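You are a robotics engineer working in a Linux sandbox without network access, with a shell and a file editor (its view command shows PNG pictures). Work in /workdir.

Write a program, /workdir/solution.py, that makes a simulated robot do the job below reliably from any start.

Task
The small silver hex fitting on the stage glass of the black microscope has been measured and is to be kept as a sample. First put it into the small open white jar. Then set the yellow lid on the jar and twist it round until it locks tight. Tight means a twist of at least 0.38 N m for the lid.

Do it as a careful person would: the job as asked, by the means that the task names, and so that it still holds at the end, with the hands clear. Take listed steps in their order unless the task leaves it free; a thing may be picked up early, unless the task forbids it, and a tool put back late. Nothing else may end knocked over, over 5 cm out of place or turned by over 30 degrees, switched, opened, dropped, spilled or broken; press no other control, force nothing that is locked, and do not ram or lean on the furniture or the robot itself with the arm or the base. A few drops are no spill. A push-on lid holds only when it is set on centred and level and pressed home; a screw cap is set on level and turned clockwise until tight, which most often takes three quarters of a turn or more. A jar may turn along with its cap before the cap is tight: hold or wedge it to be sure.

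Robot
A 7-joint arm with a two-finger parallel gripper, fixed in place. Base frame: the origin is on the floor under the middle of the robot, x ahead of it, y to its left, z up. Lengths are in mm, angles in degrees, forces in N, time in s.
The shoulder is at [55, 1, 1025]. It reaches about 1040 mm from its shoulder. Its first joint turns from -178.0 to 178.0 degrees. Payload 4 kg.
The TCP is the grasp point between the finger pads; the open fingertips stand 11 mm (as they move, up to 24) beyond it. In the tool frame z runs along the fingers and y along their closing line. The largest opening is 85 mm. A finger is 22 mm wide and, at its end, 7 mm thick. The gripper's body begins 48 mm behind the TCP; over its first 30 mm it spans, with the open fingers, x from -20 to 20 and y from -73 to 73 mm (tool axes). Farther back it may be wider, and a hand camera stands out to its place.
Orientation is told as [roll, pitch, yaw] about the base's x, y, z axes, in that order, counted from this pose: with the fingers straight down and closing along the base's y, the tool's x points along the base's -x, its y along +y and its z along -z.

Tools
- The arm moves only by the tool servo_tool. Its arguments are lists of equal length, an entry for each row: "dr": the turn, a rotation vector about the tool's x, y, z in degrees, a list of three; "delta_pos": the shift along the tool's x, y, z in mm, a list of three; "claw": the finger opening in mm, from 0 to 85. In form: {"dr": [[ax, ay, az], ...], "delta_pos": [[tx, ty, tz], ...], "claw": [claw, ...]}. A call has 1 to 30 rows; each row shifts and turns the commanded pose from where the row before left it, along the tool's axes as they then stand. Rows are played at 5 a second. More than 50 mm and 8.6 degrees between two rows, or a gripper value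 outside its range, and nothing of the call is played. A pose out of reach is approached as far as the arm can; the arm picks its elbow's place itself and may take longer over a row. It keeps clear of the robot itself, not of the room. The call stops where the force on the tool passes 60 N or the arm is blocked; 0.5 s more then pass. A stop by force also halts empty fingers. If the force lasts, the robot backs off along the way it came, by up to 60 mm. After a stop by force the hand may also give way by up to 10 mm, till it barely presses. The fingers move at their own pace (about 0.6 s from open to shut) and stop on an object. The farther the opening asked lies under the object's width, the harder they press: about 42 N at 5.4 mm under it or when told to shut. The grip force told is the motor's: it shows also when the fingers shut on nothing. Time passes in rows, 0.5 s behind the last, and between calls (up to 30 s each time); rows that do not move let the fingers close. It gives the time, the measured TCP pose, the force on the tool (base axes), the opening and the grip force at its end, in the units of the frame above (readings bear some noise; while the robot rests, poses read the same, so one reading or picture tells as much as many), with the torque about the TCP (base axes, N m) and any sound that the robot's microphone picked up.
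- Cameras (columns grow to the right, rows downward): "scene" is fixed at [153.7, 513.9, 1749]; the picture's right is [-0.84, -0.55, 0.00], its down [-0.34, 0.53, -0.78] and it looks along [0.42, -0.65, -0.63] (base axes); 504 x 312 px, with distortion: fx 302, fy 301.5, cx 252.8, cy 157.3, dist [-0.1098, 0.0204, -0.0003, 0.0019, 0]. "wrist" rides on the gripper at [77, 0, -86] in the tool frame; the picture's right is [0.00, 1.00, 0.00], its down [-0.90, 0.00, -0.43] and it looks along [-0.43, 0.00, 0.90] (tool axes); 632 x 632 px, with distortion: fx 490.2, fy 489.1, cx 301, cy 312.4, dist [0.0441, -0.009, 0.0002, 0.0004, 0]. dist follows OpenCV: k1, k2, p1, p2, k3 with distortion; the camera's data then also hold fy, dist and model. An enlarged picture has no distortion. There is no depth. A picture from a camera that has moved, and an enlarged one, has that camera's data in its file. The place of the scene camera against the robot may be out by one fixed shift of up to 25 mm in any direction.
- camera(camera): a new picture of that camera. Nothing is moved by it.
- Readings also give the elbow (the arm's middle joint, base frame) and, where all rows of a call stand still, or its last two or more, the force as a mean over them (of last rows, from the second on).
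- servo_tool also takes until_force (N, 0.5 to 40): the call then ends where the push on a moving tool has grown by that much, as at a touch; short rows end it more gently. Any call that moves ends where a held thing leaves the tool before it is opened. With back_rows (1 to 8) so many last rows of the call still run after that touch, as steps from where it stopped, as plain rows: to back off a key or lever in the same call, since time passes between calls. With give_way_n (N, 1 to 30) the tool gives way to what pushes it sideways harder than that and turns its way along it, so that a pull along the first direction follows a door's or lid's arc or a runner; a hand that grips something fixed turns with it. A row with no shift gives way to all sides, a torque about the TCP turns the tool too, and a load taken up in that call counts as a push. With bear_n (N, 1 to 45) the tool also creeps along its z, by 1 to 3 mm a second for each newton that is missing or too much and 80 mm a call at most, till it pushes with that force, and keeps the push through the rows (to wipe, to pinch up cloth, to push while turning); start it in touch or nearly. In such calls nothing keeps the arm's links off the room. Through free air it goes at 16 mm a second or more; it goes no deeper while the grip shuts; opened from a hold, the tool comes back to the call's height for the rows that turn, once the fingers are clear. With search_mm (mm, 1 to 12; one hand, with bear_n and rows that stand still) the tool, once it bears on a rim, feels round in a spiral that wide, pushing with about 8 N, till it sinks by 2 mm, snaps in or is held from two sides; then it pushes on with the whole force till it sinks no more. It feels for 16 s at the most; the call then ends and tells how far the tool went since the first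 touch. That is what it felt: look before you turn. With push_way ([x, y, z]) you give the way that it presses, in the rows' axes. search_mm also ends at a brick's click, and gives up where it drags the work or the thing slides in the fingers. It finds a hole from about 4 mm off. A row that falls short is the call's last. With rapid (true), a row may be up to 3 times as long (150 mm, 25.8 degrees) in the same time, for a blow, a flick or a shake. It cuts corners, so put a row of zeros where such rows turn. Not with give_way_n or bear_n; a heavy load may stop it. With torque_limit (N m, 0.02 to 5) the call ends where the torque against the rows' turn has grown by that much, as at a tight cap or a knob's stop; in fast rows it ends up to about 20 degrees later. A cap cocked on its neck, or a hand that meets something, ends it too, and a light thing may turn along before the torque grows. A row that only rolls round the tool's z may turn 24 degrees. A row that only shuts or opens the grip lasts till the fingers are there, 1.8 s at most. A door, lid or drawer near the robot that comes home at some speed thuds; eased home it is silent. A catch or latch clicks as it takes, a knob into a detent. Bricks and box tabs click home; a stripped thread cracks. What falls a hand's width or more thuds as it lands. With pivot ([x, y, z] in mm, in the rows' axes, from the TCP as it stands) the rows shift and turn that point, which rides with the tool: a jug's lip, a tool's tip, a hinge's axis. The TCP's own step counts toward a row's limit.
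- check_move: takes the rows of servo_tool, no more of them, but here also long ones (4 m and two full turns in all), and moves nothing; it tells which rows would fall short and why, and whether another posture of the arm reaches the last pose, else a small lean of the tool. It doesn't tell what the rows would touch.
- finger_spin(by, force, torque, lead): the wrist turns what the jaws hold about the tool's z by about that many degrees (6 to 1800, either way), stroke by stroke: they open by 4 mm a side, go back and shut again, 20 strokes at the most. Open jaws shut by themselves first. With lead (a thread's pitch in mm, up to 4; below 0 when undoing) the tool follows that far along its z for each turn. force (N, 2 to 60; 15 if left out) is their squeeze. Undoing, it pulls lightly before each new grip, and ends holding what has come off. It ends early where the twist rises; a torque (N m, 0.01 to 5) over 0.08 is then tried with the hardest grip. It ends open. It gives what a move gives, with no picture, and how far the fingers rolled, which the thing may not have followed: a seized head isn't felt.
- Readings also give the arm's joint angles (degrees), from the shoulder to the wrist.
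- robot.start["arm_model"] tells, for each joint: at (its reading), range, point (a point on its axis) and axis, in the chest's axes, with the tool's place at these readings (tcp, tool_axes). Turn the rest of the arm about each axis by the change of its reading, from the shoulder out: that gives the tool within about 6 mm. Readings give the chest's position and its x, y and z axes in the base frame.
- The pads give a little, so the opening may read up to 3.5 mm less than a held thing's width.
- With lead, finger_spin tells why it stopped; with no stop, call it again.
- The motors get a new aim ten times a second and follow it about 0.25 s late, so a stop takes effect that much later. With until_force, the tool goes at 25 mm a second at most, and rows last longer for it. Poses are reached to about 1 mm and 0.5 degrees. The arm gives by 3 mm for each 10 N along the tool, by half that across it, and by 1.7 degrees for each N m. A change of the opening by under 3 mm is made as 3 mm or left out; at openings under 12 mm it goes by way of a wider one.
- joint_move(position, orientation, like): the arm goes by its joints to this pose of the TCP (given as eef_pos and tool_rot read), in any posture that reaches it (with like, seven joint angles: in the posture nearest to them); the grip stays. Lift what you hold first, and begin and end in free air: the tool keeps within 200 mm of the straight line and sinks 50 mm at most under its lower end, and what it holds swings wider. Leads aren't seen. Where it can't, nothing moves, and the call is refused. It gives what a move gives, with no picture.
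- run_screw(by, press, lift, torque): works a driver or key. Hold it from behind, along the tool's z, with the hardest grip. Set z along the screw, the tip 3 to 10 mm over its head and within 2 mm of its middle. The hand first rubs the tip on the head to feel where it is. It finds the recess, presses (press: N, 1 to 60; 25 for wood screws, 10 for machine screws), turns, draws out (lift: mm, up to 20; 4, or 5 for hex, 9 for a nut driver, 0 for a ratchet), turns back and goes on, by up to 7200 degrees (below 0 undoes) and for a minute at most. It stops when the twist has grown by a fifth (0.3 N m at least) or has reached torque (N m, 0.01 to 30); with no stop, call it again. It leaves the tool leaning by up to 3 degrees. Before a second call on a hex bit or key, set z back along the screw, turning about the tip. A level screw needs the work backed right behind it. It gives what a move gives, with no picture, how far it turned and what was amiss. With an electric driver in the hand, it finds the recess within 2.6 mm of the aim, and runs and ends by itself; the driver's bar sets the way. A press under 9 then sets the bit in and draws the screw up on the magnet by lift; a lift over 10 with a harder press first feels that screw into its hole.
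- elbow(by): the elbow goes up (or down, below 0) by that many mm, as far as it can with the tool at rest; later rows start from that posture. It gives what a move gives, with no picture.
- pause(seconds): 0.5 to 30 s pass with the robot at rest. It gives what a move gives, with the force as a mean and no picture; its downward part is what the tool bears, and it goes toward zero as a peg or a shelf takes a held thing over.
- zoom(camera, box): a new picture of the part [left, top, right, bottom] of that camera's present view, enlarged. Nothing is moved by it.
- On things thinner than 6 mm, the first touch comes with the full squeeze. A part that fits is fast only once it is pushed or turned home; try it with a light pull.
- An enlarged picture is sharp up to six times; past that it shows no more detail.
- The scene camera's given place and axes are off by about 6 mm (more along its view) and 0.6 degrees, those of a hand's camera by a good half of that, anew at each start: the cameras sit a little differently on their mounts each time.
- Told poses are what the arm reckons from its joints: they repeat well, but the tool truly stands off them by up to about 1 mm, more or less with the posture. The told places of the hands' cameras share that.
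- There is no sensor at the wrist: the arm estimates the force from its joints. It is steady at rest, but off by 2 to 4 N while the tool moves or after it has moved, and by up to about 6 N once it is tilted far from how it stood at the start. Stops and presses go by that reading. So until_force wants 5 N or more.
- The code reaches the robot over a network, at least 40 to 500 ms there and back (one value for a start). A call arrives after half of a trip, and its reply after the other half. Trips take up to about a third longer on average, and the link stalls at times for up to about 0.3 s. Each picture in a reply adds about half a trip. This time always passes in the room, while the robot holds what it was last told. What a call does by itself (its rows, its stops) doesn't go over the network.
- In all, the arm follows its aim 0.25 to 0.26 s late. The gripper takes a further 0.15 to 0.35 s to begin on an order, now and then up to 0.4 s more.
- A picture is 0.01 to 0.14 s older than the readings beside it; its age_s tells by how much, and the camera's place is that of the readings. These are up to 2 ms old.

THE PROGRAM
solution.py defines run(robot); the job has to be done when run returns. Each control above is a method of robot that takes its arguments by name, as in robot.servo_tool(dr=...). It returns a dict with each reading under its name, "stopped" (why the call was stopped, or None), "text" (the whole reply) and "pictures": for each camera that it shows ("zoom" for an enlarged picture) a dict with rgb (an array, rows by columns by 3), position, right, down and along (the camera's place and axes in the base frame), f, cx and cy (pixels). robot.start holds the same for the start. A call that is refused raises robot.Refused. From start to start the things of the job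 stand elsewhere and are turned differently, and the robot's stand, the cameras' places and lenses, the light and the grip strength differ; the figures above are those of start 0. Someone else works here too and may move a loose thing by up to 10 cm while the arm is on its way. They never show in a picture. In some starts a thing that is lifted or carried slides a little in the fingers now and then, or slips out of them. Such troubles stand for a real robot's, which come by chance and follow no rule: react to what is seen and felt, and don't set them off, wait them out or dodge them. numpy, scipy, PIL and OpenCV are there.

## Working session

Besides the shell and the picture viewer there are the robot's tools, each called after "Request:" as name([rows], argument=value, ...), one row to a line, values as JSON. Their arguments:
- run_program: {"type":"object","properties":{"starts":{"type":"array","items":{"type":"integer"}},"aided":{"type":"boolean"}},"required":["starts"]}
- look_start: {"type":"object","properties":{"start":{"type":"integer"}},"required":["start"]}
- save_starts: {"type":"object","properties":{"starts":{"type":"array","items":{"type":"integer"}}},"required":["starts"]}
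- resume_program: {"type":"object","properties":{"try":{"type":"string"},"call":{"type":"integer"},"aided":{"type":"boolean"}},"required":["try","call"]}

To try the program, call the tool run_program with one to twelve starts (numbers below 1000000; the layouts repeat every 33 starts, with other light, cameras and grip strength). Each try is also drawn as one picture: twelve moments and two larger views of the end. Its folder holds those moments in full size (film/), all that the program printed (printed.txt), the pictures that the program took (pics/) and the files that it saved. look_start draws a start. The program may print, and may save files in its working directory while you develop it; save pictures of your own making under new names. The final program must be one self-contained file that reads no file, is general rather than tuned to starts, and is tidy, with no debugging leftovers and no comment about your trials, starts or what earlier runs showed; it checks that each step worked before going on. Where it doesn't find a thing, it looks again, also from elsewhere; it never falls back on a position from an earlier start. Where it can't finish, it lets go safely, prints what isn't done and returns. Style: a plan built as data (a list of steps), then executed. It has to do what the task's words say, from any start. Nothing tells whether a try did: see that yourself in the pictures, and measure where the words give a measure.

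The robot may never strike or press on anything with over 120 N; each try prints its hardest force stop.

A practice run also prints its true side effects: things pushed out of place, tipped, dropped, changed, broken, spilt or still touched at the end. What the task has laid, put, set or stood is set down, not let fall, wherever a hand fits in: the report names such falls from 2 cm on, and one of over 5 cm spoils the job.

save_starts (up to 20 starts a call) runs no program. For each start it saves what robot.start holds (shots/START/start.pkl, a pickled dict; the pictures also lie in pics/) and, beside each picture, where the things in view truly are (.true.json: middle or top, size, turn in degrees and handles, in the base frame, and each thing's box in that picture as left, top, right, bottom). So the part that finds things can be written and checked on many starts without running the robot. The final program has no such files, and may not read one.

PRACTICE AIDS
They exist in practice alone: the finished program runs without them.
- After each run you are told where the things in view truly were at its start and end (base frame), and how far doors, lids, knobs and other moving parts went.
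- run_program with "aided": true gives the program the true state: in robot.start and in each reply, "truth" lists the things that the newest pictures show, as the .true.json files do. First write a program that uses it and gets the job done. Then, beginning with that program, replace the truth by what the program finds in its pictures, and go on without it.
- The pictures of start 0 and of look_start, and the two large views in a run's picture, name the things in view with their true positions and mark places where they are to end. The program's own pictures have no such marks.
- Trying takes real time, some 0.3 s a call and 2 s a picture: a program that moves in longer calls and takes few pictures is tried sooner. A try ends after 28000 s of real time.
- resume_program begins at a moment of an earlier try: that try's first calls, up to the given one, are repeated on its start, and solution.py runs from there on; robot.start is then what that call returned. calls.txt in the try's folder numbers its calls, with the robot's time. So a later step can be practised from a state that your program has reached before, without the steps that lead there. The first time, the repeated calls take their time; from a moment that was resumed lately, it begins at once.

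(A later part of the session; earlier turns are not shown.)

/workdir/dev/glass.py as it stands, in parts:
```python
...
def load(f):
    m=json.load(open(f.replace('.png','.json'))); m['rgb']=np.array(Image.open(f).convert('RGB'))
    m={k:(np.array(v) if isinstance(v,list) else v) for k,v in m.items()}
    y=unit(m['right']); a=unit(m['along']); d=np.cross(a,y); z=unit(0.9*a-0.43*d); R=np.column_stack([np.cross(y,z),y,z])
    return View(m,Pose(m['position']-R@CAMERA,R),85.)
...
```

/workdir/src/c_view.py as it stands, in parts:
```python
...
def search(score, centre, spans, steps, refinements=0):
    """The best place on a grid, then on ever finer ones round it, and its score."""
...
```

View /workdir/dev/m264.png

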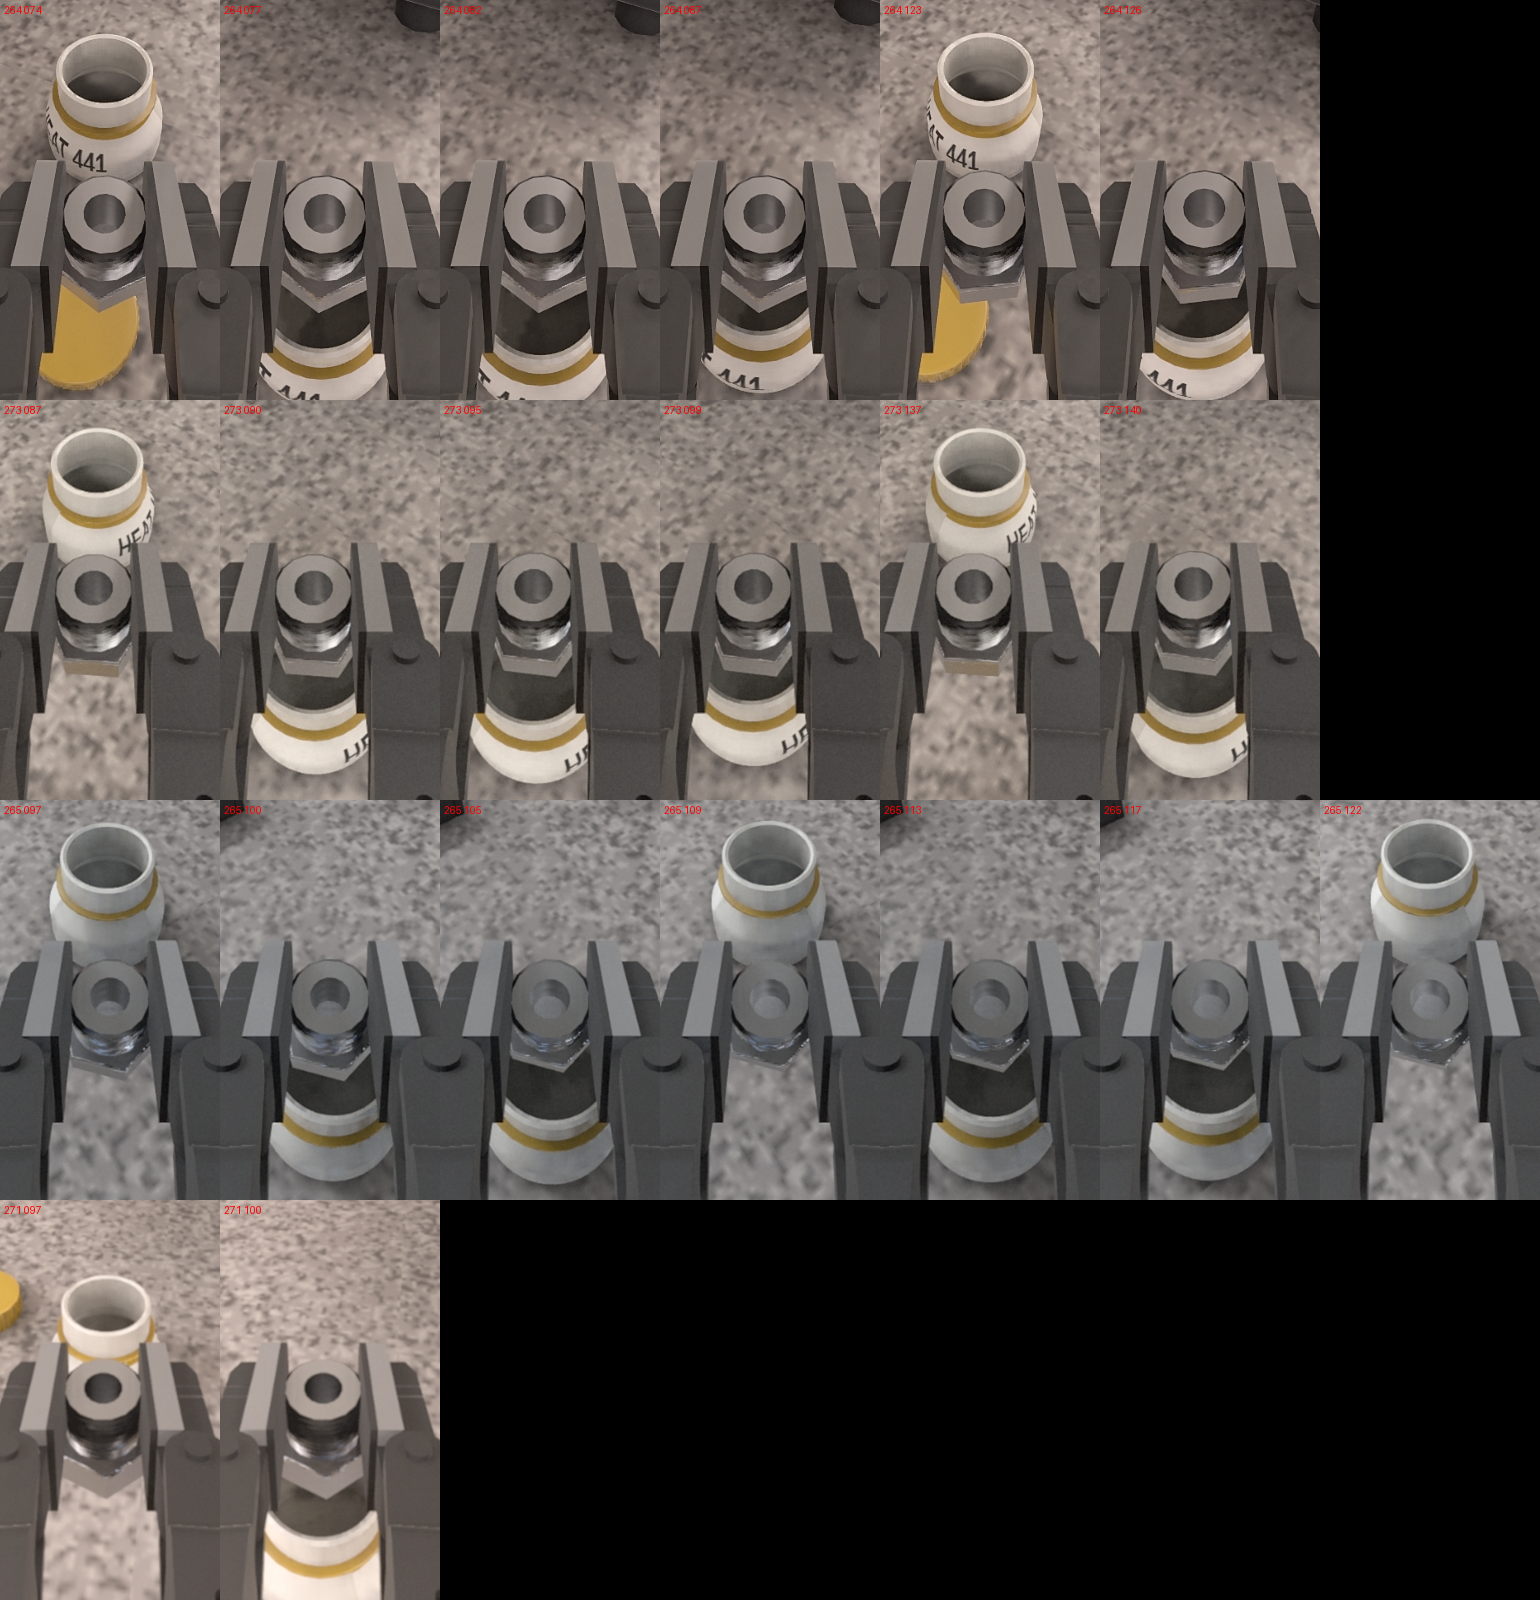

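```bash
cd /workdir && cat dev/harness.py; cat dev/mk.sh; sed -n 76,92p runs/100_start264/calls.txt | tr '\n' ';'; sed -n 124,131p runs/100_start264/calls.txt | tr '\n' ';'; sh dev/mk.sh dev/harness.py
```

```text
import pickle, sys, time, traceback
_run = run
ATTEMPTS = 9
def run(robot):
    sys.stdout = open('log.txt', 'w', buffering=1)
    np.set_printoptions(precision=1, suppress=True, linewidth=220)
    pics, T, G = [], {}, globals()
    short = {'hex fitting': 'fit', 'yellow-lidded specimen jar': 'jar', 'lid': 'lid'}
    def who(n=3):
        return '<'.join(f.name for f in traceback.extract_stack()[::-1] if f.name not in ('who', 'call', 'look', 'play', '<genexpr>', 'wrapped', 'run', '<module>', '_run_code', '_run_module_as_main'))[:70]
    def note(r):
        for t in r.get('truth') or []: T[t['name']] = t
    def truth(r):
        out = []
        d = {short[t['name']]: t for t in r.get('truth') or [] if t['name'] in short}
        for n, t in d.items(): out.append(f"{n}{[int(v) for v in t['centre']]}y{t.get('yaw'):.0f}t{t.get('tilt')}")
        if 'jar' in d and 'lid' in d and d['lid']['centre'][2] > 950: out.append(f"REL {wrap(d['lid']['yaw'] - d['jar']['yaw']):.0f}")
        return ' '.join(out)
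    note(robot.start); print('start', truth(robot.start))
    class Spy:
        start, Refused, n = robot.start, robot.Refused, 0
        def __getattr__(s, name):
            def call(**kw):
                Spy.n += 1
                try: r = getattr(robot, name)(**kw)
                except robot.Refused as e:
                    print(Spy.n, name, 'REFUSED', str(e)[:150], who()); raise
                if name == 'check_move':
                    if 'would fall short' in r: print(Spy.n, 'check_move SHORT', r['text'][:200].replace('\n', ' '), who())
                elif name == 'zoom': pass
                elif name == 'camera':
                    note(r); print(Spy.n, f'PIC {len(pics)}', who(), '|', truth(r))
                    pics.append(dict(tag=who(), pic=r['pictures'][kw['camera']], pose=tuple(job[0].arm.pose), truth=r.get('truth'), gap=job[0].arm.gap, mount=job[0].mount if job else None, finds=[], site=(job[0].site.origin, job[0].site.yaw) if job[0].site else None))
                else:
                    R = Rotation.from_euler('xyz', r['tool_rot'], degrees=True).as_matrix() @ TOOL_AT_ZERO
                    extra = [l for l in r['text'].split('\n') if l.split(':')[0] not in ('t', 'eef_pos', 'tool_rot', 'wrist_force', 'mean force', 'ft_torque', 'finger_gap', 'finger_force', 'joint angles', 'elbow', 'chest position', 'chest axes', "joints allow a turn about the tool's z of")]
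                    print(Spy.n, f"t{r['t']:.0f}", name[:5], '<'.join(who().split('<')[:3]), np.array(r['eef_pos']), f"h{heading_of(R):.1f} t{np.degrees(np.arccos(np.clip(-R[2,2],-1,1))):.1f} r{np.degrees(R[2,1]):.1f}", 'F', np.array(r['wrist_force']), 'Tz', r['ft_torque'][2], 'g', r['finger_gap'], r['finger_force'], 'q', np.round(r['joint angles']).astype(int), ' '.join(extra)[:130])
                return r
            return call
    def spy(name):
        f = G[name]
        def wrapped(view, *a):
            t = time.process_time(); r = f(view, *a); v = view[0] if isinstance(view, list) else view
            s = r if not isinstance(r, (Pose, Site)) else (r.origin, round(r.yaw, 1)) if isinstance(r, Site) else (r.p, 'axis', np.degrees(r.R[:2, 2]))
            print('   ', name, s, [round(float(x), 2) for x in getattr(v, 'debug', ())], f'{time.process_time() - t:.1f}s')
            if pics: pics[-1]['finds'].append((name, tuple(r) if isinstance(r, Pose) else (r.origin, r.yaw) if isinstance(r, Site) else r, [tuple(x) if isinstance(x, Pose) else x for x in a if not isinstance(x, Site)]))
            return r
        G[name] = wrapped
    for name in [n for n in G if n.startswith('find_') and n not in ('find_loose_lid', 'find_capped_jar')] + ['fit_glass', 'pick_out_fitting', 'mount_error', 'jar_shows', 'jar_is_filled']: spy(name)
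    job = []; init = Job.__init__
    def keep(self, r): init(self, r); job.append(self)
    Job.__init__ = keep
    def probe(self, *v):
        if 'truth' in robot.start and 'PROBES' in G:
            Spy.n += 1; print('# probe', np.array(v), truth(robot.camera(camera='wrist')))
        else: print('# probe', np.array(v))
    Job.probe = probe
    def plain(v):
        if isinstance(v, Pose): return ('Pose', v.p, v.R)
        if isinstance(v, Hold): return ('Hold',) + tuple(map(plain, v))
        if isinstance(v, Site): return ('Site', v.origin, v.yaw)
        if isinstance(v, dict): return v.copy()
        if isinstance(v, list): return [] if v and isinstance(v[0], Pose) else list(v)
        if isinstance(v, tuple): return ('tuple',) + tuple(map(plain, v))
        return v
    def fancy(v):
        if isinstance(v, tuple): return Pose(*v[1:]) if v[0] == 'Pose' else Site(*v[1:]) if v[0] == 'Site' else Hold(*map(fancy, v[1:])) if v[0] == 'Hold' else tuple(map(fancy, v[1:]))
        return v
    states = {}
    def marked(step):
        def action(j):
            print('STEP', step.name, 'call', Spy.n)
            states[Spy.n] = dict(step=step.name, job={k: plain(v) for k, v in j.__dict__.items() if k not in ('robot', 'arm', 'kinematics', 'overview')}, claw=j.arm.claw,
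                start={**{k: Spy.start[k] for k in ('arm_model', 'chest position')}, **{k: v for k, v in j.arm.reading.items() if k not in ('pictures', 'truth')}})
            pickle.dump(states, open('states.pkl', 'wb'))
            step.action(j)
        return step._replace(action=action)
    PLAN[:] = map(marked, PLAN)
    if 'STATE' in G:
        import base64
        st = pickle.loads(base64.b64decode(STATE)); Spy.start = st['start']; Spy.n = st['n']
        def keep(self, r):
            init(self, r); job.append(self); self.arm.claw = st['claw']
            for k, v in st['job'].items(): setattr(self, k, fancy(v))
        Job.__init__ = keep
    try: _run(Spy())
    except Exception: traceback.print_exc(file=sys.stdout)
    finally: pickle.dump((pics, T), open('pics.pkl', 'wb'))
cd /workdir; cat src/*.py "$@" > solution.py; python -m pyflakes solution.py 2>/dev/null; python -c "import ast;ast.parse(open('solution.py').read())"
76 149.2 s servo_tool;77 150.8 s servo_tool;78 153.6 s servo_tool;79 154.8 s servo_tool;80 159.4 s joint_move;81 162.5 s joint_move;82 163.5 s servo_tool;83 163.6 s camera;84 165.0 s servo_tool;85 169.4 s joint_move;86 170.4 s servo_tool;87 170.5 s camera;88 179.8 s servo_tool;89 184.0 s joint_move;90 185.0 s servo_tool;91 185.1 s camera;92 187.4 s servo_tool;124 244.1 s servo_tool;125 244.8 s servo_tool;126 246.1 s servo_tool;127 249.3 s servo_tool;128 250.1 s servo_tool;129 251.8 s servo_tool;130 256.4 s servo_tool;131 257.4 s servo_tool;
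```

Request:
run_program(starts=[264,273], aided=true)

```text
start 264: the program ran to its end; ended at 394 s after 216 calls; force stops 0; side effects: none; picture: runs/101_start264/film.png
truly, at the start (base frame, mm): hex fitting middle [668.0, -235.0, 1155.0], turned 179.0 degrees; yellow-lidded specimen jar middle [479.0, 144.0, 943.0], turned 160.0 degrees; measuring microscope lamp dial middle [541.0, -90.0, 978.0], turned to 180.0 degrees (shut 0.0, open 180.0); lid middle [550.0, 220.0, 921.0], turned -90.0 degrees; measuring microscope front feed screw middle [524.0, -263.0, 1062.0], turned to 0.0 degrees (shut -3600.0, open 3600.0); measuring microscope stage middle [690.0, -201.0, 1114.0], slid to 0.0 (shut -20.0, open 20.0); measuring microscope cross slide middle [689.0, -200.0, 1062.0], slid to 0.0 (shut -20.0, open 20.0)
truly, at the end (base frame, mm): yellow-lidded specimen jar middle [479.0, 143.0, 943.0], turned -59.0 degrees; lid middle [479.0, 143.0, 968.0], turned 168.0 degrees; measuring microscope lamp dial middle [541.0, -90.0, 978.0], turned to 180.0 degrees (shut 0.0, open 180.0); third counter unit shallow drawer middle [630.0, 155.0, 766.0], slid to 0.0 (shut 0.0, open 394.0); measuring microscope front feed screw middle [524.0, -263.0, 1062.0], turned to 0.0 degrees (shut -3600.0, open 3600.0); micrometer case middle [650.0, 420.0, 926.0], turned -90.0 degrees; measuring microscope cross slide middle [689.0, -200.0, 1062.0], slid to 0.0 (shut -20.0, open 20.0); measuring microscope stage middle [690.0, -201.0, 1114.0], slid to 0.0 (shut -20.0, open 20.0); outside micrometer middle [650.0, 415.0, 935.0], turned -90.0 degrees
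truly, parts that move: measuring microscope lamp dial turns from 0 (shut) to 180 (open) degrees: 180 at the start, 180 to 180 on the way, 180 at the end; measuring microscope front feed screw turns from -3600 (shut) to 3600 (open) degrees: 0 at the start, 0 to 0 on the way, 0 at the end; measuring microscope stage slides from -20 (shut) to 20 (open) mm: 0 at the start, 0 to 0 on the way, 0 at the end; measuring microscope cross slide slides from -20 (shut) to 20 (open) mm: 0 at the start, 0 to 0 on the way, 0 at the end; measuring microscope head slides from 0 (shut) to 40 (open) mm: 10 at the start, 10 to 10 on the way, 10 at the end; third counter unit shallow drawer slides from 0 (shut) to 394 (open) mm: 0 at the start, 0 to 0 on the way, 0 at the end; measuring microscope focus screw turns from 0 (shut) to 1440 (open) degrees: 360 at the start, 360 to 360 on the way, 360 at the end; measuring microscope side feed screw turns from -3600 (shut) to 3600 (open) degrees: 0 at the start, 0 to 0 on the way, 0 at the end

start 273: the program ran to its end; ended at 346 s after 193 calls; force stops 0; side effects: none; picture: runs/101_start273/film.png
truly, at the start (base frame, mm): hex fitting middle [633.0, -252.0, 1155.0], turned -97.0 degrees; yellow-lidded specimen jar middle [521.0, 139.0, 943.0], turned -55.0 degrees; measuring microscope lamp dial middle [541.0, -90.0, 978.0], turned to 180.0 degrees (shut 0.0, open 180.0); lid middle [500.0, 322.0, 921.0], turned -90.0 degrees; measuring microscope stage middle [690.0, -201.0, 1114.0], slid to 0.0 (shut -20.0, open 20.0); measuring microscope cross slide middle [689.0, -200.0, 1062.0], slid to 0.0 (shut -20.0, open 20.0); third counter unit shallow drawer middle [630.0, 155.0, 766.0], slid to 0.0 (shut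 0.0, open 394.0); instrument case middle [850.0, 242.0, 944.0], turned -90.0 degrees
truly, at the end (base frame, mm): yellow-lidded specimen jar middle [521.0, 139.0, 943.0], turned 106.0 degrees; lid middle [521.0, 139.0, 968.0], turned 171.0 degrees; third counter unit shallow drawer middle [630.0, 155.0, 766.0], slid to 0.0 (shut 0.0, open 394.0); measuring microscope cross slide middle [689.0, -200.0, 1062.0], slid to 0.0 (shut -20.0, open 20.0); measuring microscope stage middle [690.0, -201.0, 1114.0], slid to 0.0 (shut -20.0, open 20.0); measuring microscope front feed screw middle [524.0, -263.0, 1062.0], turned to 0.0 degrees (shut -3600.0, open 3600.0); instrument case middle [850.0, 242.0, 944.0], turned -90.0 degrees
truly, parts that move: measuring microscope lamp dial turns from 0 (shut) to 180 (open) degrees: 180 at the start, 180 to 180 on the way, 180 at the end; measuring microscope stage slides from -20 (shut) to 20 (open) mm: 0 at the start, 0 to 0 on the way, 0 at the end; measuring microscope cross slide slides from -20 (shut) to 20 (open) mm: 0 at the start, 0 to 0 on the way, 0 at the end; third counter unit shallow drawer slides from 0 (shut) to 394 (open) mm: 0 at the start, 0 to 0 on the way, 0 at the end; measuring microscope head slides from 0 (shut) to 40 (open) mm: 10 at the start, 10 to 10 on the way, 10 at the end; measuring microscope front feed screw turns from -3600 (shut) to 3600 (open) degrees: 0 at the start, 0 to 0 on the way, 0 at the end; digital indicator data button slides from 0 (shut) to 3 (open) mm: -0 at the start, -0 to -0 on the way, -0 at the end; measuring microscope side feed screw turns from -3600 (shut) to 3600 (open) degrees: 0 at the start, 0 to 0 on the way, 0 at the end
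```

```bash
cd /workdir && python dev/final.py; for s in 264 273; do echo == $s; awk '/STEP take the fitting/{p=1} /STEP take the lid/{p=0} p' runs/101_start$s/log.txt | cut -c1-260; done; echo; grep -n camera runs/100_start264/calls.txt | tr '\n' ';' | cut -c1-900; sed -n 55,80p runs/100_start264/calls.txt | tr '\n' ';'
```

```text
1605 lines
== 264
STEP take the fitting call 60
61 t121 servo grip<approach<grasp_fitting [ 597.  -115.5 1242. ] h-42.6 t65.0 r0.1 F [-2.9  3.6 -2.6] Tz -0.19 g 38.4 0.0 q [ 15   4   3  99  68  53 -88] 
62 t127 joint swing<swing_to<go [ 519.4 -240.4 1240. ] h-27.6 t10.2 r-0.1 F [-0.4  0.7 -0.3] Tz -0.03 g 38.4 0.1 q [-28  26   0  38   0 106   0] 
63 t132 joint swing<swing_to<go [ 605.9 -238.3 1200.6] h4.1 t62.0 r-0.1 F [-1.7  2.6 -0.1] Tz -0.36 g 38.4 0.1 q [-45  10  -1  97 -67  45  86] 
64 t133 servo rest<grasp_fitting<take_fitting [ 606.  -238.2 1200.7] h4.1 t61.9 r-0.1 F [-1.6  2.5 -0.1] Tz -0.35 g 38.4 0.0 q [-45  10  -1  97 -67  45  86] 
65 PIC 14 grasp_fitting<take_fitting<action | fit[668, -235, 1155]y179t0 jar[627, 136, 943]y158t0
    find_fitting (array([ 667.5, -234.9, 1155. ]), 'axis', array([0., 0.])) [0.57, 0.0] 0.7s
66 t136 servo move<grasp_fitting<take_fitting [ 628.3 -237.9 1189. ] h3.6 t61.9 r-0.0 F [-1.6  0.8  0.8] Tz -0.16 g 38.4 0.0 q [-43  13  -2  96 -68  41  87] 
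67 t138 servo move<settle<grasp_fitting [ 654.5 -235.6 1175.4] h3.6 t62.3 r0.1 F [-1.7  2.4 -1.4] Tz -0.29 g 38.4 0.1 q [-41  16  -4  95 -70  38  89] 
68 t139 servo grip<take<grasp_fitting [ 654.1 -236.9 1175.4] h4.1 t62.3 r0.1 F [-0.7  0.3 -1. ] Tz -0.16 g 20.3 27.8 q [-41  16  -3  94 -70  39  89] 
69 t140 servo move<grasp_fitting<take_fitting [ 654.2 -235.3 1179.6] h3.7 t61.8 r-0.2 F [-2.4  0.2 -3.3] Tz -0.15 g 20.3 28.0 q [-41  16  -3  94 -68  38  86] 
70 t141 servo move<grasp_fitting<take_fitting [ 610.3 -237.5 1203.7] h3.7 t61.8 r-0.1 F [-1.1  1.1 -3.2] Tz -0.28 g 20.3 28.0 q [-44  10  -1  96 -66  44  85] 
STEP put the fitting into the jar call 70
71 t148 servo move<go<bottle_fitting [ 569.4  220.4 1029.9] h-56.3 t62.8 r0.2 F [-2.5  2.2 -3. ] Tz -0.02 g 19.9 28.0 q [  73   50   44   75   32   75 -107] 
72 t149 servo rest<bottle_fitting<action [ 569.4  220.2 1030.2] h-56.3 t62.7 r0.2 F [-2.6  2.2 -3. ] Tz -0.02 g 19.9 27.6 q [  73   50   44   75   32   75 -107] 
73 PIC 15 bottle_fitting<action | fit[577, 209, 1009]y118t0 jar[627, 136, 943]y158t0 lid[550, 220, 921]y-90t0
    find_jar [626.  135.1 972. ] [0.8] 0.1s
74 t150 servo move<settle<bottle_fitting [ 619.6  144.7 1023.3] h-56.2 t62.2 r0.1 F [-2.5  2.9 -4.9] Tz -0.03 g 19.9 28.0 q [  66   48   45   80   34   64 -105] 
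75 t151 servo rest<bottle_fitting<action [ 619.3  145.3 1023.4] h-56.2 t62.2 r0.1 F [-2.4  3.3 -4.8] Tz -0.05 g 19.9 28.0 q [  66   48   45   80   34   64 -105] 
76 PIC 16 bottle_fitting<action | fit[627, 134, 1003]y118t0 jar[627, 136, 943]y158t0 lid[550, 220, 921]y-90t0
    jar_shows True [0.75] 0.0s
77 t155 servo feel<bottle_fitting<action [619.4 144.9 994.7] h-56.2 t62.2 r0.1 F [-2.6  2.4 -1.4] Tz -0.09 g 19.9 28.0 q [  66   51   44   82   34   62 -108] 
78 t157 servo grip<bottle_fitting<action [619.4 144.9 994.8] h-56.3 t62.2 r0.1 F [-2.6  2.3 -0.8] Tz -0.08 g 31.9 0.1 q [  66   51   44   82   34   62 -108] 
79 t159 servo move<bottle_fitting<action [ 619.   144.9 1064.9] h-56.2 t62.2 r0.1 F [-3.3  1.6 -3.3] Tz 0.08 g 31.9 0.1 q [  66   45   45   77   34   68 -101] 
80 t160 servo grip<look_down_on_jar<bottle_fitting [ 619.   144.9 1064.8] h-56.2 t62.2 r0.1 F [-3.3  1.6 -3.3] Tz 0.08 g 61.9 0.0 q [  66   45   45   77   34   68 -101] 
81 t164 joint swing<swing_to<go [ 519.2  139.7 1240.8] h-28.2 t10.0 r-0.1 F [-1.3 -0.8 -0.7] Tz 0.15 g 61.9 0.0 q [ 22  22   1  44   7 108 -47] 
82 t168 joint swing<swing_to<go [ 582.4  125.  1029.3] h13.3 t0.1 r-0.1 F [-0.5 -1.4  1.1] Tz 0.1 g 61.9 0.0 q [13 32 -1 65  0 82  0] 
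83 t168 servo rest<look_down_on_jar<bottle_fitting [ 582.3  124.9 1029.7] h13.3 t0.2 r-0.1 F [-0.4 -1.3  1.1] Tz 0.1 g 61.9 0.0 q [13 32 -1 65  0 82  0] 
84 PIC 17 look_down_on_jar<bottle_fitting<action | fit[611, 147, 930]y28t99 jar[615, 145, 943]y146t0 lid[550, 220, 921]y-90t0
    find_jar [614.9 145.4 972. ] [0.8] 0.1s
put the fitting into the jar: the jar is not where it was
85 t170 servo recover [ 582.3  124.9 1029.6] h13.3 t0.1 r-0.1 F [-0.5 -1.2  1.2] Tz 0.09 g 61.9 0.1 q [13 32 -1 65  0 82  0] 
STEP find the jar call 85
86 t172 servo grip<seek<locate_jar [ 582.3  124.9 1029.6] h13.3 t0.1 r-0.1 F [-0.6 -1.3  1. ] Tz 0.1 g 85.1 0.0 q [13 32 -1 65  0 82  0] 
87 t176 joint swing<swing_to<go [ 624.2  137.5 1075.5] h-51.3 t15.1 r0.1 F [-1.3  0.5 -1.9] Tz 0.03 g 85.1 0.2 q [ 21  34  -1  55  15  86 -73] 
88 t177 servo rest<seek<locate_jar [ 624.2  137.5 1075.5] h-51.3 t15.1 r0.1 F [-1.4  0.4 -1.8] Tz 0.04 g 85.1 0.0 q [ 21  34  -1  55  15  86 -73] 
89 PIC 18 seek<locate_jar<action | fit[611, 147, 930]y28t99 jar[615, 145, 943]y146t0 lid[550, 220, 921]y-90t0
    find_jar [613.8 145.1 972. ] [0.8] 0.7s
STEP find the fitting call 89
90 t180 servo grip<look_down_on_jar<locate_fitting [ 624.2  137.3 1075.7] h-51.6 t15.1 r0.0 F [-2.5 -0.3 -1.4] Tz 0.09 g 61.9 0.1 q [ 21  34  -1  55  15  86 -74] 
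91 t185 joint swing<swing_to<go [ 569.9  133.7 1029.7] h14.7 t0.0 r0.0 F [-1.7 -0.4 -0.3] Tz -0.06 g 61.9 0.0 q [14 31 -1 68  1 82  0] 
92 t186 servo rest<look_down_on_jar<locate_fitting [ 570.   133.8 1030. ] h14.7 t0.0 r0.0 F [-1.8 -0.4 -0.3] Tz -0.06 g 61.9 0.1 q [14 31 -1 68  1 82  0] 
93 PIC 19 look_down_on_jar<locate_fitting<action | fit[611, 147, 930]y28t99 jar[615, 145, 943]y146t0 lid[550, 220, 921]y-90t0
    find_jar [614.1 145.6 972. ] [0.79] 0.1s
    jar_is_filled True [0.25] 0.0s
== 273
STEP take the fitting call 44
45 t94 servo grip<approach<grasp_fitting [ 596.9 -114.1 1242. ] h-42.5 t64.9 r0.0 F [1.7 1.7 0.8] Tz -0.47 g 38.5 0.1 q [ 20   4   8  99  68  52 -87] 
46 t96 joint swing<swing_to<go [ 605.  -195.4 1200.8] h-63.6 t61.9 r-0.0 F [2.  0.7 1.8] Tz -0.58 g 38.5 0.0 q [  7  17   1  88  65  66 -94] 
47 t97 servo rest<grasp_fitting<take_fitting [ 604.8 -195.4 1200.8] h-63.5 t62.0 r0.0 F [2.1 0.4 2. ] Tz -0.55 g 38.5 0.0 q [  7  17   1  88  65  65 -94] 
48 PIC 11 grasp_fitting<take_fitting<action | fit[633, -252, 1155]y-97t0 jar[602, 137, 943]y-55t0
    find_fitting (array([ 632.4, -251. , 1155. ]), 'axis', array([0., 0.])) [0.64, 0.0] 0.7s
49 t100 servo move<grasp_fitting<take_fitting [ 614.8 -215.5 1189.4] h-63.6 t62.0 r0.0 F [2.1 0.8 0.6] Tz -0.37 g 38.5 0.0 q [  5  18   2  88  66  62 -94] 
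50 t102 servo move<settle<grasp_fitting [ 626.2 -238.9 1175.3] h-64.1 t61.9 r0.0 F [ 1.1 -0.4  0.5] Tz -0.16 g 38.5 0.1 q [  3  20   3  88  66  59 -95] 
51 t103 servo grip<take<grasp_fitting [ 626.2 -238.8 1175.4] h-64.1 t61.9 r0.0 F [ 0.7 -0.2  0.9] Tz -0.11 g 20.5 26.6 q [  3  20   3  88  66  59 -95] 
52 t104 servo move<grasp_fitting<take_fitting [ 627.1 -239.8 1179.2] h-63.6 t61.9 r0.0 F [ 1.9 -1.1  1. ] Tz -0.29 g 20.5 26.9 q [  3  20   3  87  66  58 -94] 
53 t105 servo move<grasp_fitting<take_fitting [ 607. -200. 1203.] h-63.6 t61.9 r0.0 F [ 2.5 -0.1  0.5] Tz -0.56 g 20.5 26.9 q [  7  17   2  87  65  65 -93] 
STEP put the fitting into the jar call 53
54 t111 servo move<go<bottle_fitting [ 554.8  231.  1031.6] h-63.3 t62.2 r-0.3 F [ 2.2 -0.6  1.9] Tz -0.41 g 20.5 26.5 q [  49   49   -6   65   58  101 -125] 
55 t112 servo rest<bottle_fitting<action [ 555.   230.8 1032. ] h-63.2 t62.2 r-0.3 F [ 2.2 -0.5  1.9] Tz -0.41 g 20.5 26.5 q [  49   49   -6   65   58  101 -125] 
56 PIC 12 bottle_fitting<action | fit[562, 218, 1011]y-97t1 jar[602, 137, 943]y-55t0 lid[500, 322, 921]y-90t0
    find_jar [601.2 138.4 972. ] [0.8] 0.1s
57 t114 servo move<settle<bottle_fitting [ 595.4  149.3 1022.1] h-63.3 t61.8 r0.3 F [ 1.6 -0.2  1. ] Tz -0.33 g 20.5 27.0 q [  40   45   -7   74   61   92 -125] 
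58 t115 servo move<settle<bottle_fitting [ 595.2  150.6 1024.1] h-63.4 t61.8 r0.3 F [ 0.  -1.4 -1.3] Tz -0.13 g 20.5 27.5 q [  40   45   -6   74   61   93 -125] 
59 t116 servo rest<bottle_fitting<action [ 595.2  150.6 1024.1] h-63.4 t61.8 r0.3 F [ 0.1 -1.4 -1.3] Tz -0.14 g 20.5 26.7 q [  40   45   -6   74   61   93 -125] 
60 PIC 13 bottle_fitting<action | fit[602, 137, 1003]y-97t0 jar[602, 137, 943]y-55t0 lid[500, 322, 921]y-90t0
    jar_shows True [0.8] 0.0s
61 t120 servo feel<bottle_fitting<action [594.8 150.8 995.3] h-63.4 t61.8 r0.3 F [ 1.6 -0.4  2.7] Tz -0.32 g 20.5 26.5 q [  40   47   -6   76   61   91 -128] 
62 t121 servo grip<bottle_fitting<action [595.2 150.7 995.4] h-63.4 t61.8 r0.3 F [ 1.8 -0.4  2. ] Tz -0.35 g 32.4 0.0 q [  40   47   -6   76   61   91 -128] 
63 t123 servo move<bottle_fitting<action [ 595.1  150.4 1064.9] h-63.3 t61.8 r0.2 F [ 2.1 -1.4 -1.1] Tz -0.27 g 32.4 0.1 q [  41   42   -6   71   60   95 -120] 
64 t125 servo grip<look_down_on_jar<bottle_fitting [ 595.1  150.4 1065.1] h-63.4 t61.8 r0.3 F [ 2.2 -1.5 -1.1] Tz -0.28 g 62.3 0.0 q [  41   42   -6   71   60   95 -120] 
65 t129 joint swing<swing_to<go [ 519.   141.8 1070.3] h-28.0 t10.3 r0.1 F [ 1.3 -0.5  0.2] Tz -0.33 g 62.3 0.0 q [ 21  18  -1  80   9  75 -52] 
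66 t133 joint swing<swing_to<go [ 557.5  127.4 1030.4] h14.4 t0.1 r-0.1 F [-1.2 -1.8 -0.4] Tz -0.19 g 62.3 0.0 q [14 29 -1 71  0 80  0] 
67 t134 servo rest<look_down_on_jar<bottle_fitting [ 557.3  127.3 1030.2] h14.3 t0.1 r-0.1 F [-1.2 -1.8 -0.4] Tz -0.19 g 62.3 0.1 q [14 29 -1 71  0 80  0] 
68 PIC 14 look_down_on_jar<bottle_fitting<action | fit[609, 120, 933]y-101t0 jar[607, 127, 943]y-52t0 lid[500, 322, 921]y-90t0
    find_jar [605.4 127.9 972. ] [0.8] 0.1s
    jar_is_filled True [0.19] 0.0s

4:4 12.3 s camera;7:7 15.9 s camera;10:10 22.0 s camera;13:13 26.2 s camera;16:16 33.2 s camera;19:19 39.2 s camera;22:22 50.9 s camera;26:26 62.1 s camera;29:29 66.2 s camera;38:38 80.3 s camera;44:44 88.7 s camera;49:49 104.0 s camera;58:58 120.1 s camera;61:61 123.0 s camera;65:65 127.9 s camera;69:69 132.9 s camera;83:83 163.6 s camera;87:87 170.5 s camera;91:91 185.1 s camera;99:99 195.7 s camera;102:102 198.5 s camera;110:110 216.1 s camera;113:113 221.0 s camera;120:120 231.8 s camera;146:146 285.1 s camera;149:149 289.1 s camera;161:161 311.9 s camera;166:166 323.9 s camera;181:181 343.3 s camera;184:184 345.8 s camera;199:199 365.6 s camera;202:202 368.1 s camera;218:218 388.6 s camera;221:221 401.4 s camera;224:224 405.4 s camera;233:233 422.7 s camera;
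55 112.7 s servo_tool;56 119.0 s servo_tool;57 120.0 s servo_tool;58 120.1 s camera;59 121.9 s servo_tool;60 122.9 s servo_tool;61 123.0 s camera;62 126.0 s servo_tool;63 126.8 s servo_tool;64 127.8 s servo_tool;65 127.9 s camera;66 131.0 s servo_tool;67 131.8 s servo_tool;68 132.8 s servo_tool;69 132.9 s camera;70 135.7 s servo_tool;71 136.5 s servo_tool;72 140.9 s servo_tool;73 142.3 s servo_tool;74 145.2 s servo_tool;75 146.3 s servo_tool;76 149.2 s servo_tool;77 150.8 s servo_tool;78 153.6 s servo_tool;79 154.8 s servo_tool;80 159.4 s joint_move;
```

```bash
cd /workdir && sed -n 75,78p runs/101_start264/calls.txt | tr '\n' ';'; echo; sed -n 59,62p runs/101_start273/calls.txt | tr '\n' ';'; echo; python - <<'EOF'
import glob,json,numpy as np
for d in sorted(glob.glob('runs/100_start*')+glob.glob('runs/099_start*')+glob.glob('runs/098_start*')):
    C=[l.split() for l in open(d+'/calls.txt') if l[0].isdigit()]
    cams=[k for k,c in enumerate(C) if c[3]=='camera']
    J=sorted(glob.glob(d+'/pics/*_wrist.json'),key=lambda j:int(j.split('/')[-1].split('_')[0]))[1:]
    if len(J)!=len(cams): print(d,'mismatch',len(J),len(cams)); continue
    out=[];prev=None
    for k,j in zip(cams,J):
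        m=json.load(open(j)); p=np.array(m['position'])
        if prev is not None and 1100<p[2]<1146 and -0.95<m['along'][2]<-0.6 and np.allclose(m['along'],prev[0],atol=.03) and abs(p[2]-prev[1][2])<12 and (np.linalg.norm(p-prev[1])<12 or 80<np.linalg.norm(p-prev[1])<100):
            out.append(f"{float(C[k+1][1])-float(C[k][1]):.1f}(z{p[2]:.0f},lag{float(C[k][1])-float(C[k-1][1]):.1f})")
        prev=(m['along'],p)
    print(d[5:],' '.join(out[:12]))
EOF
```

```text
75 151.4 s servo_tool;76 151.5 s camera;77 155.2 s servo_tool;78 156.6 s servo_tool;
59 115.7 s servo_tool;60 115.8 s camera;61 119.6 s servo_tool;62 120.8 s servo_tool;
098_start200 3.6(z1132,lag0.0) 1.0(z1145,lag0.1) 1.1(z1142,lag0.0)
098_start205 4.0(z1119,lag0.2)
098_start219 3.7(z1124,lag0.1)
098_start223 3.7(z1122,lag0.0)
098_start227 3.7(z1123,lag0.1) 2.0(z1145,lag0.1) 7.6(z1144,lag0.1)
098_start229 4.1(z1131,lag0.4) 2.0(z1145,lag0.4)
099_start231 3.8(z1131,lag0.2) 11.1(z1144,lag0.2)
099_start235 3.9(z1131,lag0.2) 1.4(z1143,lag0.3) 9.3(z1144,lag0.3)
099_start237 3.8(z1122,lag0.2)
099_start240 3.6(z1130,lag0.1)
099_start243 
099_start245 4.0(z1131,lag0.3) 1.7(z1145,lag0.2)
099_start248 1.2(z1143,lag0.1) 1.9(z1143,lag0.1)
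099_start251 4.0(z1131,lag0.4) 1.8(z1146,lag0.3) 1.5(z1145,lag0.4) 1.6(z1146,lag0.3) 7.8(z1145,lag0.3)
099_start254 3.6(z1131,lag0.2)
099_start257 3.9(z1133,lag0.2)
099_start259 3.6(z1131,lag0.1) 1.2(z1145,lag0.0) 11.2(z1145,lag0.1)
099_start263 3.9(z1132,lag0.2)
100_start264 3.0(z1132,lag0.1) 3.1(z1131,lag0.1) 2.8(z1131,lag0.1) 3.7(z1130,lag0.1) 1.3(z1145,lag0.1) 1.3(z1144,lag0.1)
100_start265 3.0(z1131,lag0.1) 1.8(z1131,lag0.2) 1.9(z1139,lag0.1) 3.0(z1131,lag0.2) 1.8(z1130,lag0.2) 1.9(z1140,lag0.1) 3.0(z1131,lag0.2) 1.8(z1131,lag0.2) 1.9(z1140,lag0.2) 2.6(z1131,lag0.2) 1.8(z1132,lag0.2) 2.0(z1139,lag0.1)
100_start267 3.8(z1132,lag0.2)
100_start271 3.7(z1120,lag0.0)
100_start272 3.8(z1123,lag0.1)
100_start273 2.6(z1131,lag0.1) 3.0(z1131,lag0.1) 2.8(z1131,lag0.1) 3.7(z1131,lag0.2) 1.7(z1144,lag0.1) 11.9(z1145,lag0.1)
100_start276 3.7(z1132,lag0.1) 1.6(z1142,lag0.0) 1.2(z1146,lag0.1)
100_start277 3.7(z1122,lag0.4) 1.8(z1143,lag0.2) 10.8(z1144,lag0.3)
100_start283 3.8(z1118,lag0.1)
100_start285 3.9(z1123,lag0.2) 1.6(z1145,lag0.2)
100_start286 3.8(z1131,lag0.1)
100_start295 3.6(z1131,lag0.1)
```

```bash
cd /workdir && cat > dev/rim.py <<'EOF'
import glob,re,sys,numpy as np
rows=[]
for f in sorted(glob.glob('runs/*/log.txt')):
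    if int(f[5:8])<int(sys.argv[1]): continue
    L=open(f).read().split('\n')
    for i,l in enumerate(L):
        if 'feel<bottle_fitting' in l:
            pic=next(k for k in L[i::-1] if 'PIC' in k)
            a=re.search(r'fit\[(-?\d+), (-?\d+), (-?\d+)\]y(\S+?)t(\d+)',pic); b=re.search(r'jar\[(-?\d+), (-?\d+)',pic)
            if not(a and b): continue
            h=float(re.search(r'\] h(\S+)',l).group(1)); t=float(re.search(r'h\S+ t(\S+)',l).group(1)); r=np.radians(h)
            d=np.array([float(a[1])-float(b[1]),float(a[2])-float(b[2])])
            rows.append((f[5:-8],d@(np.cos(r),np.sin(r)),d@(-np.sin(r),np.cos(r)),int(a[5]),t,'stopped' in l))
A=np.array([r[1:] for r in rows],float); ok=A[:,4]==0
print(len(A),'ok',ok.sum(),'mean',A[ok,:2].mean(0).round(2),'sd',A[ok,:2].std(0).round(2),'radii',np.sort(np.hypot(*A[ok,:2].T))[-12:].round(1))
for r in rows:
    if r[-1]: print(r[0],np.round(r[1:5],1))
EOF
python dev/rim.py 60
```

```text
83 ok 70 mean [ 0.13 -0.06] sd [1.14 0.9 ] radii [2.2 2.2 2.2 2.2 2.2 2.2 2.2 2.2 2.8 2.8 3.2 3.2]
065_start0 [-2.1  0.8  5.  64.5]
065_start4 [-2.2 -0.4  0.  59.9]
066_start2 [-1.8 -0.9  0.  59.8]
066_start2 [-1.3  0.4  2.  59.8]
066_start3 [ 0.   0.   0.  54.9]
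066_start3 [-4.  -1.1 10.  54.9]
066_start3 [-4.  -1.1 11.  54.7]
066_start3 [-4.5 -0.2 11.  54.7]
068_start4 [-2.2 -0.1  1.  60.2]
079_start33 [ 1.8 -0.8  2.  62. ]
079_start33 [ 4.1 -0.7  3.  61.9]
087_start67 [ 2.6  1.1  8.  62. ]
087_start67 [ 5.8  0.9  8.  62. ]
```

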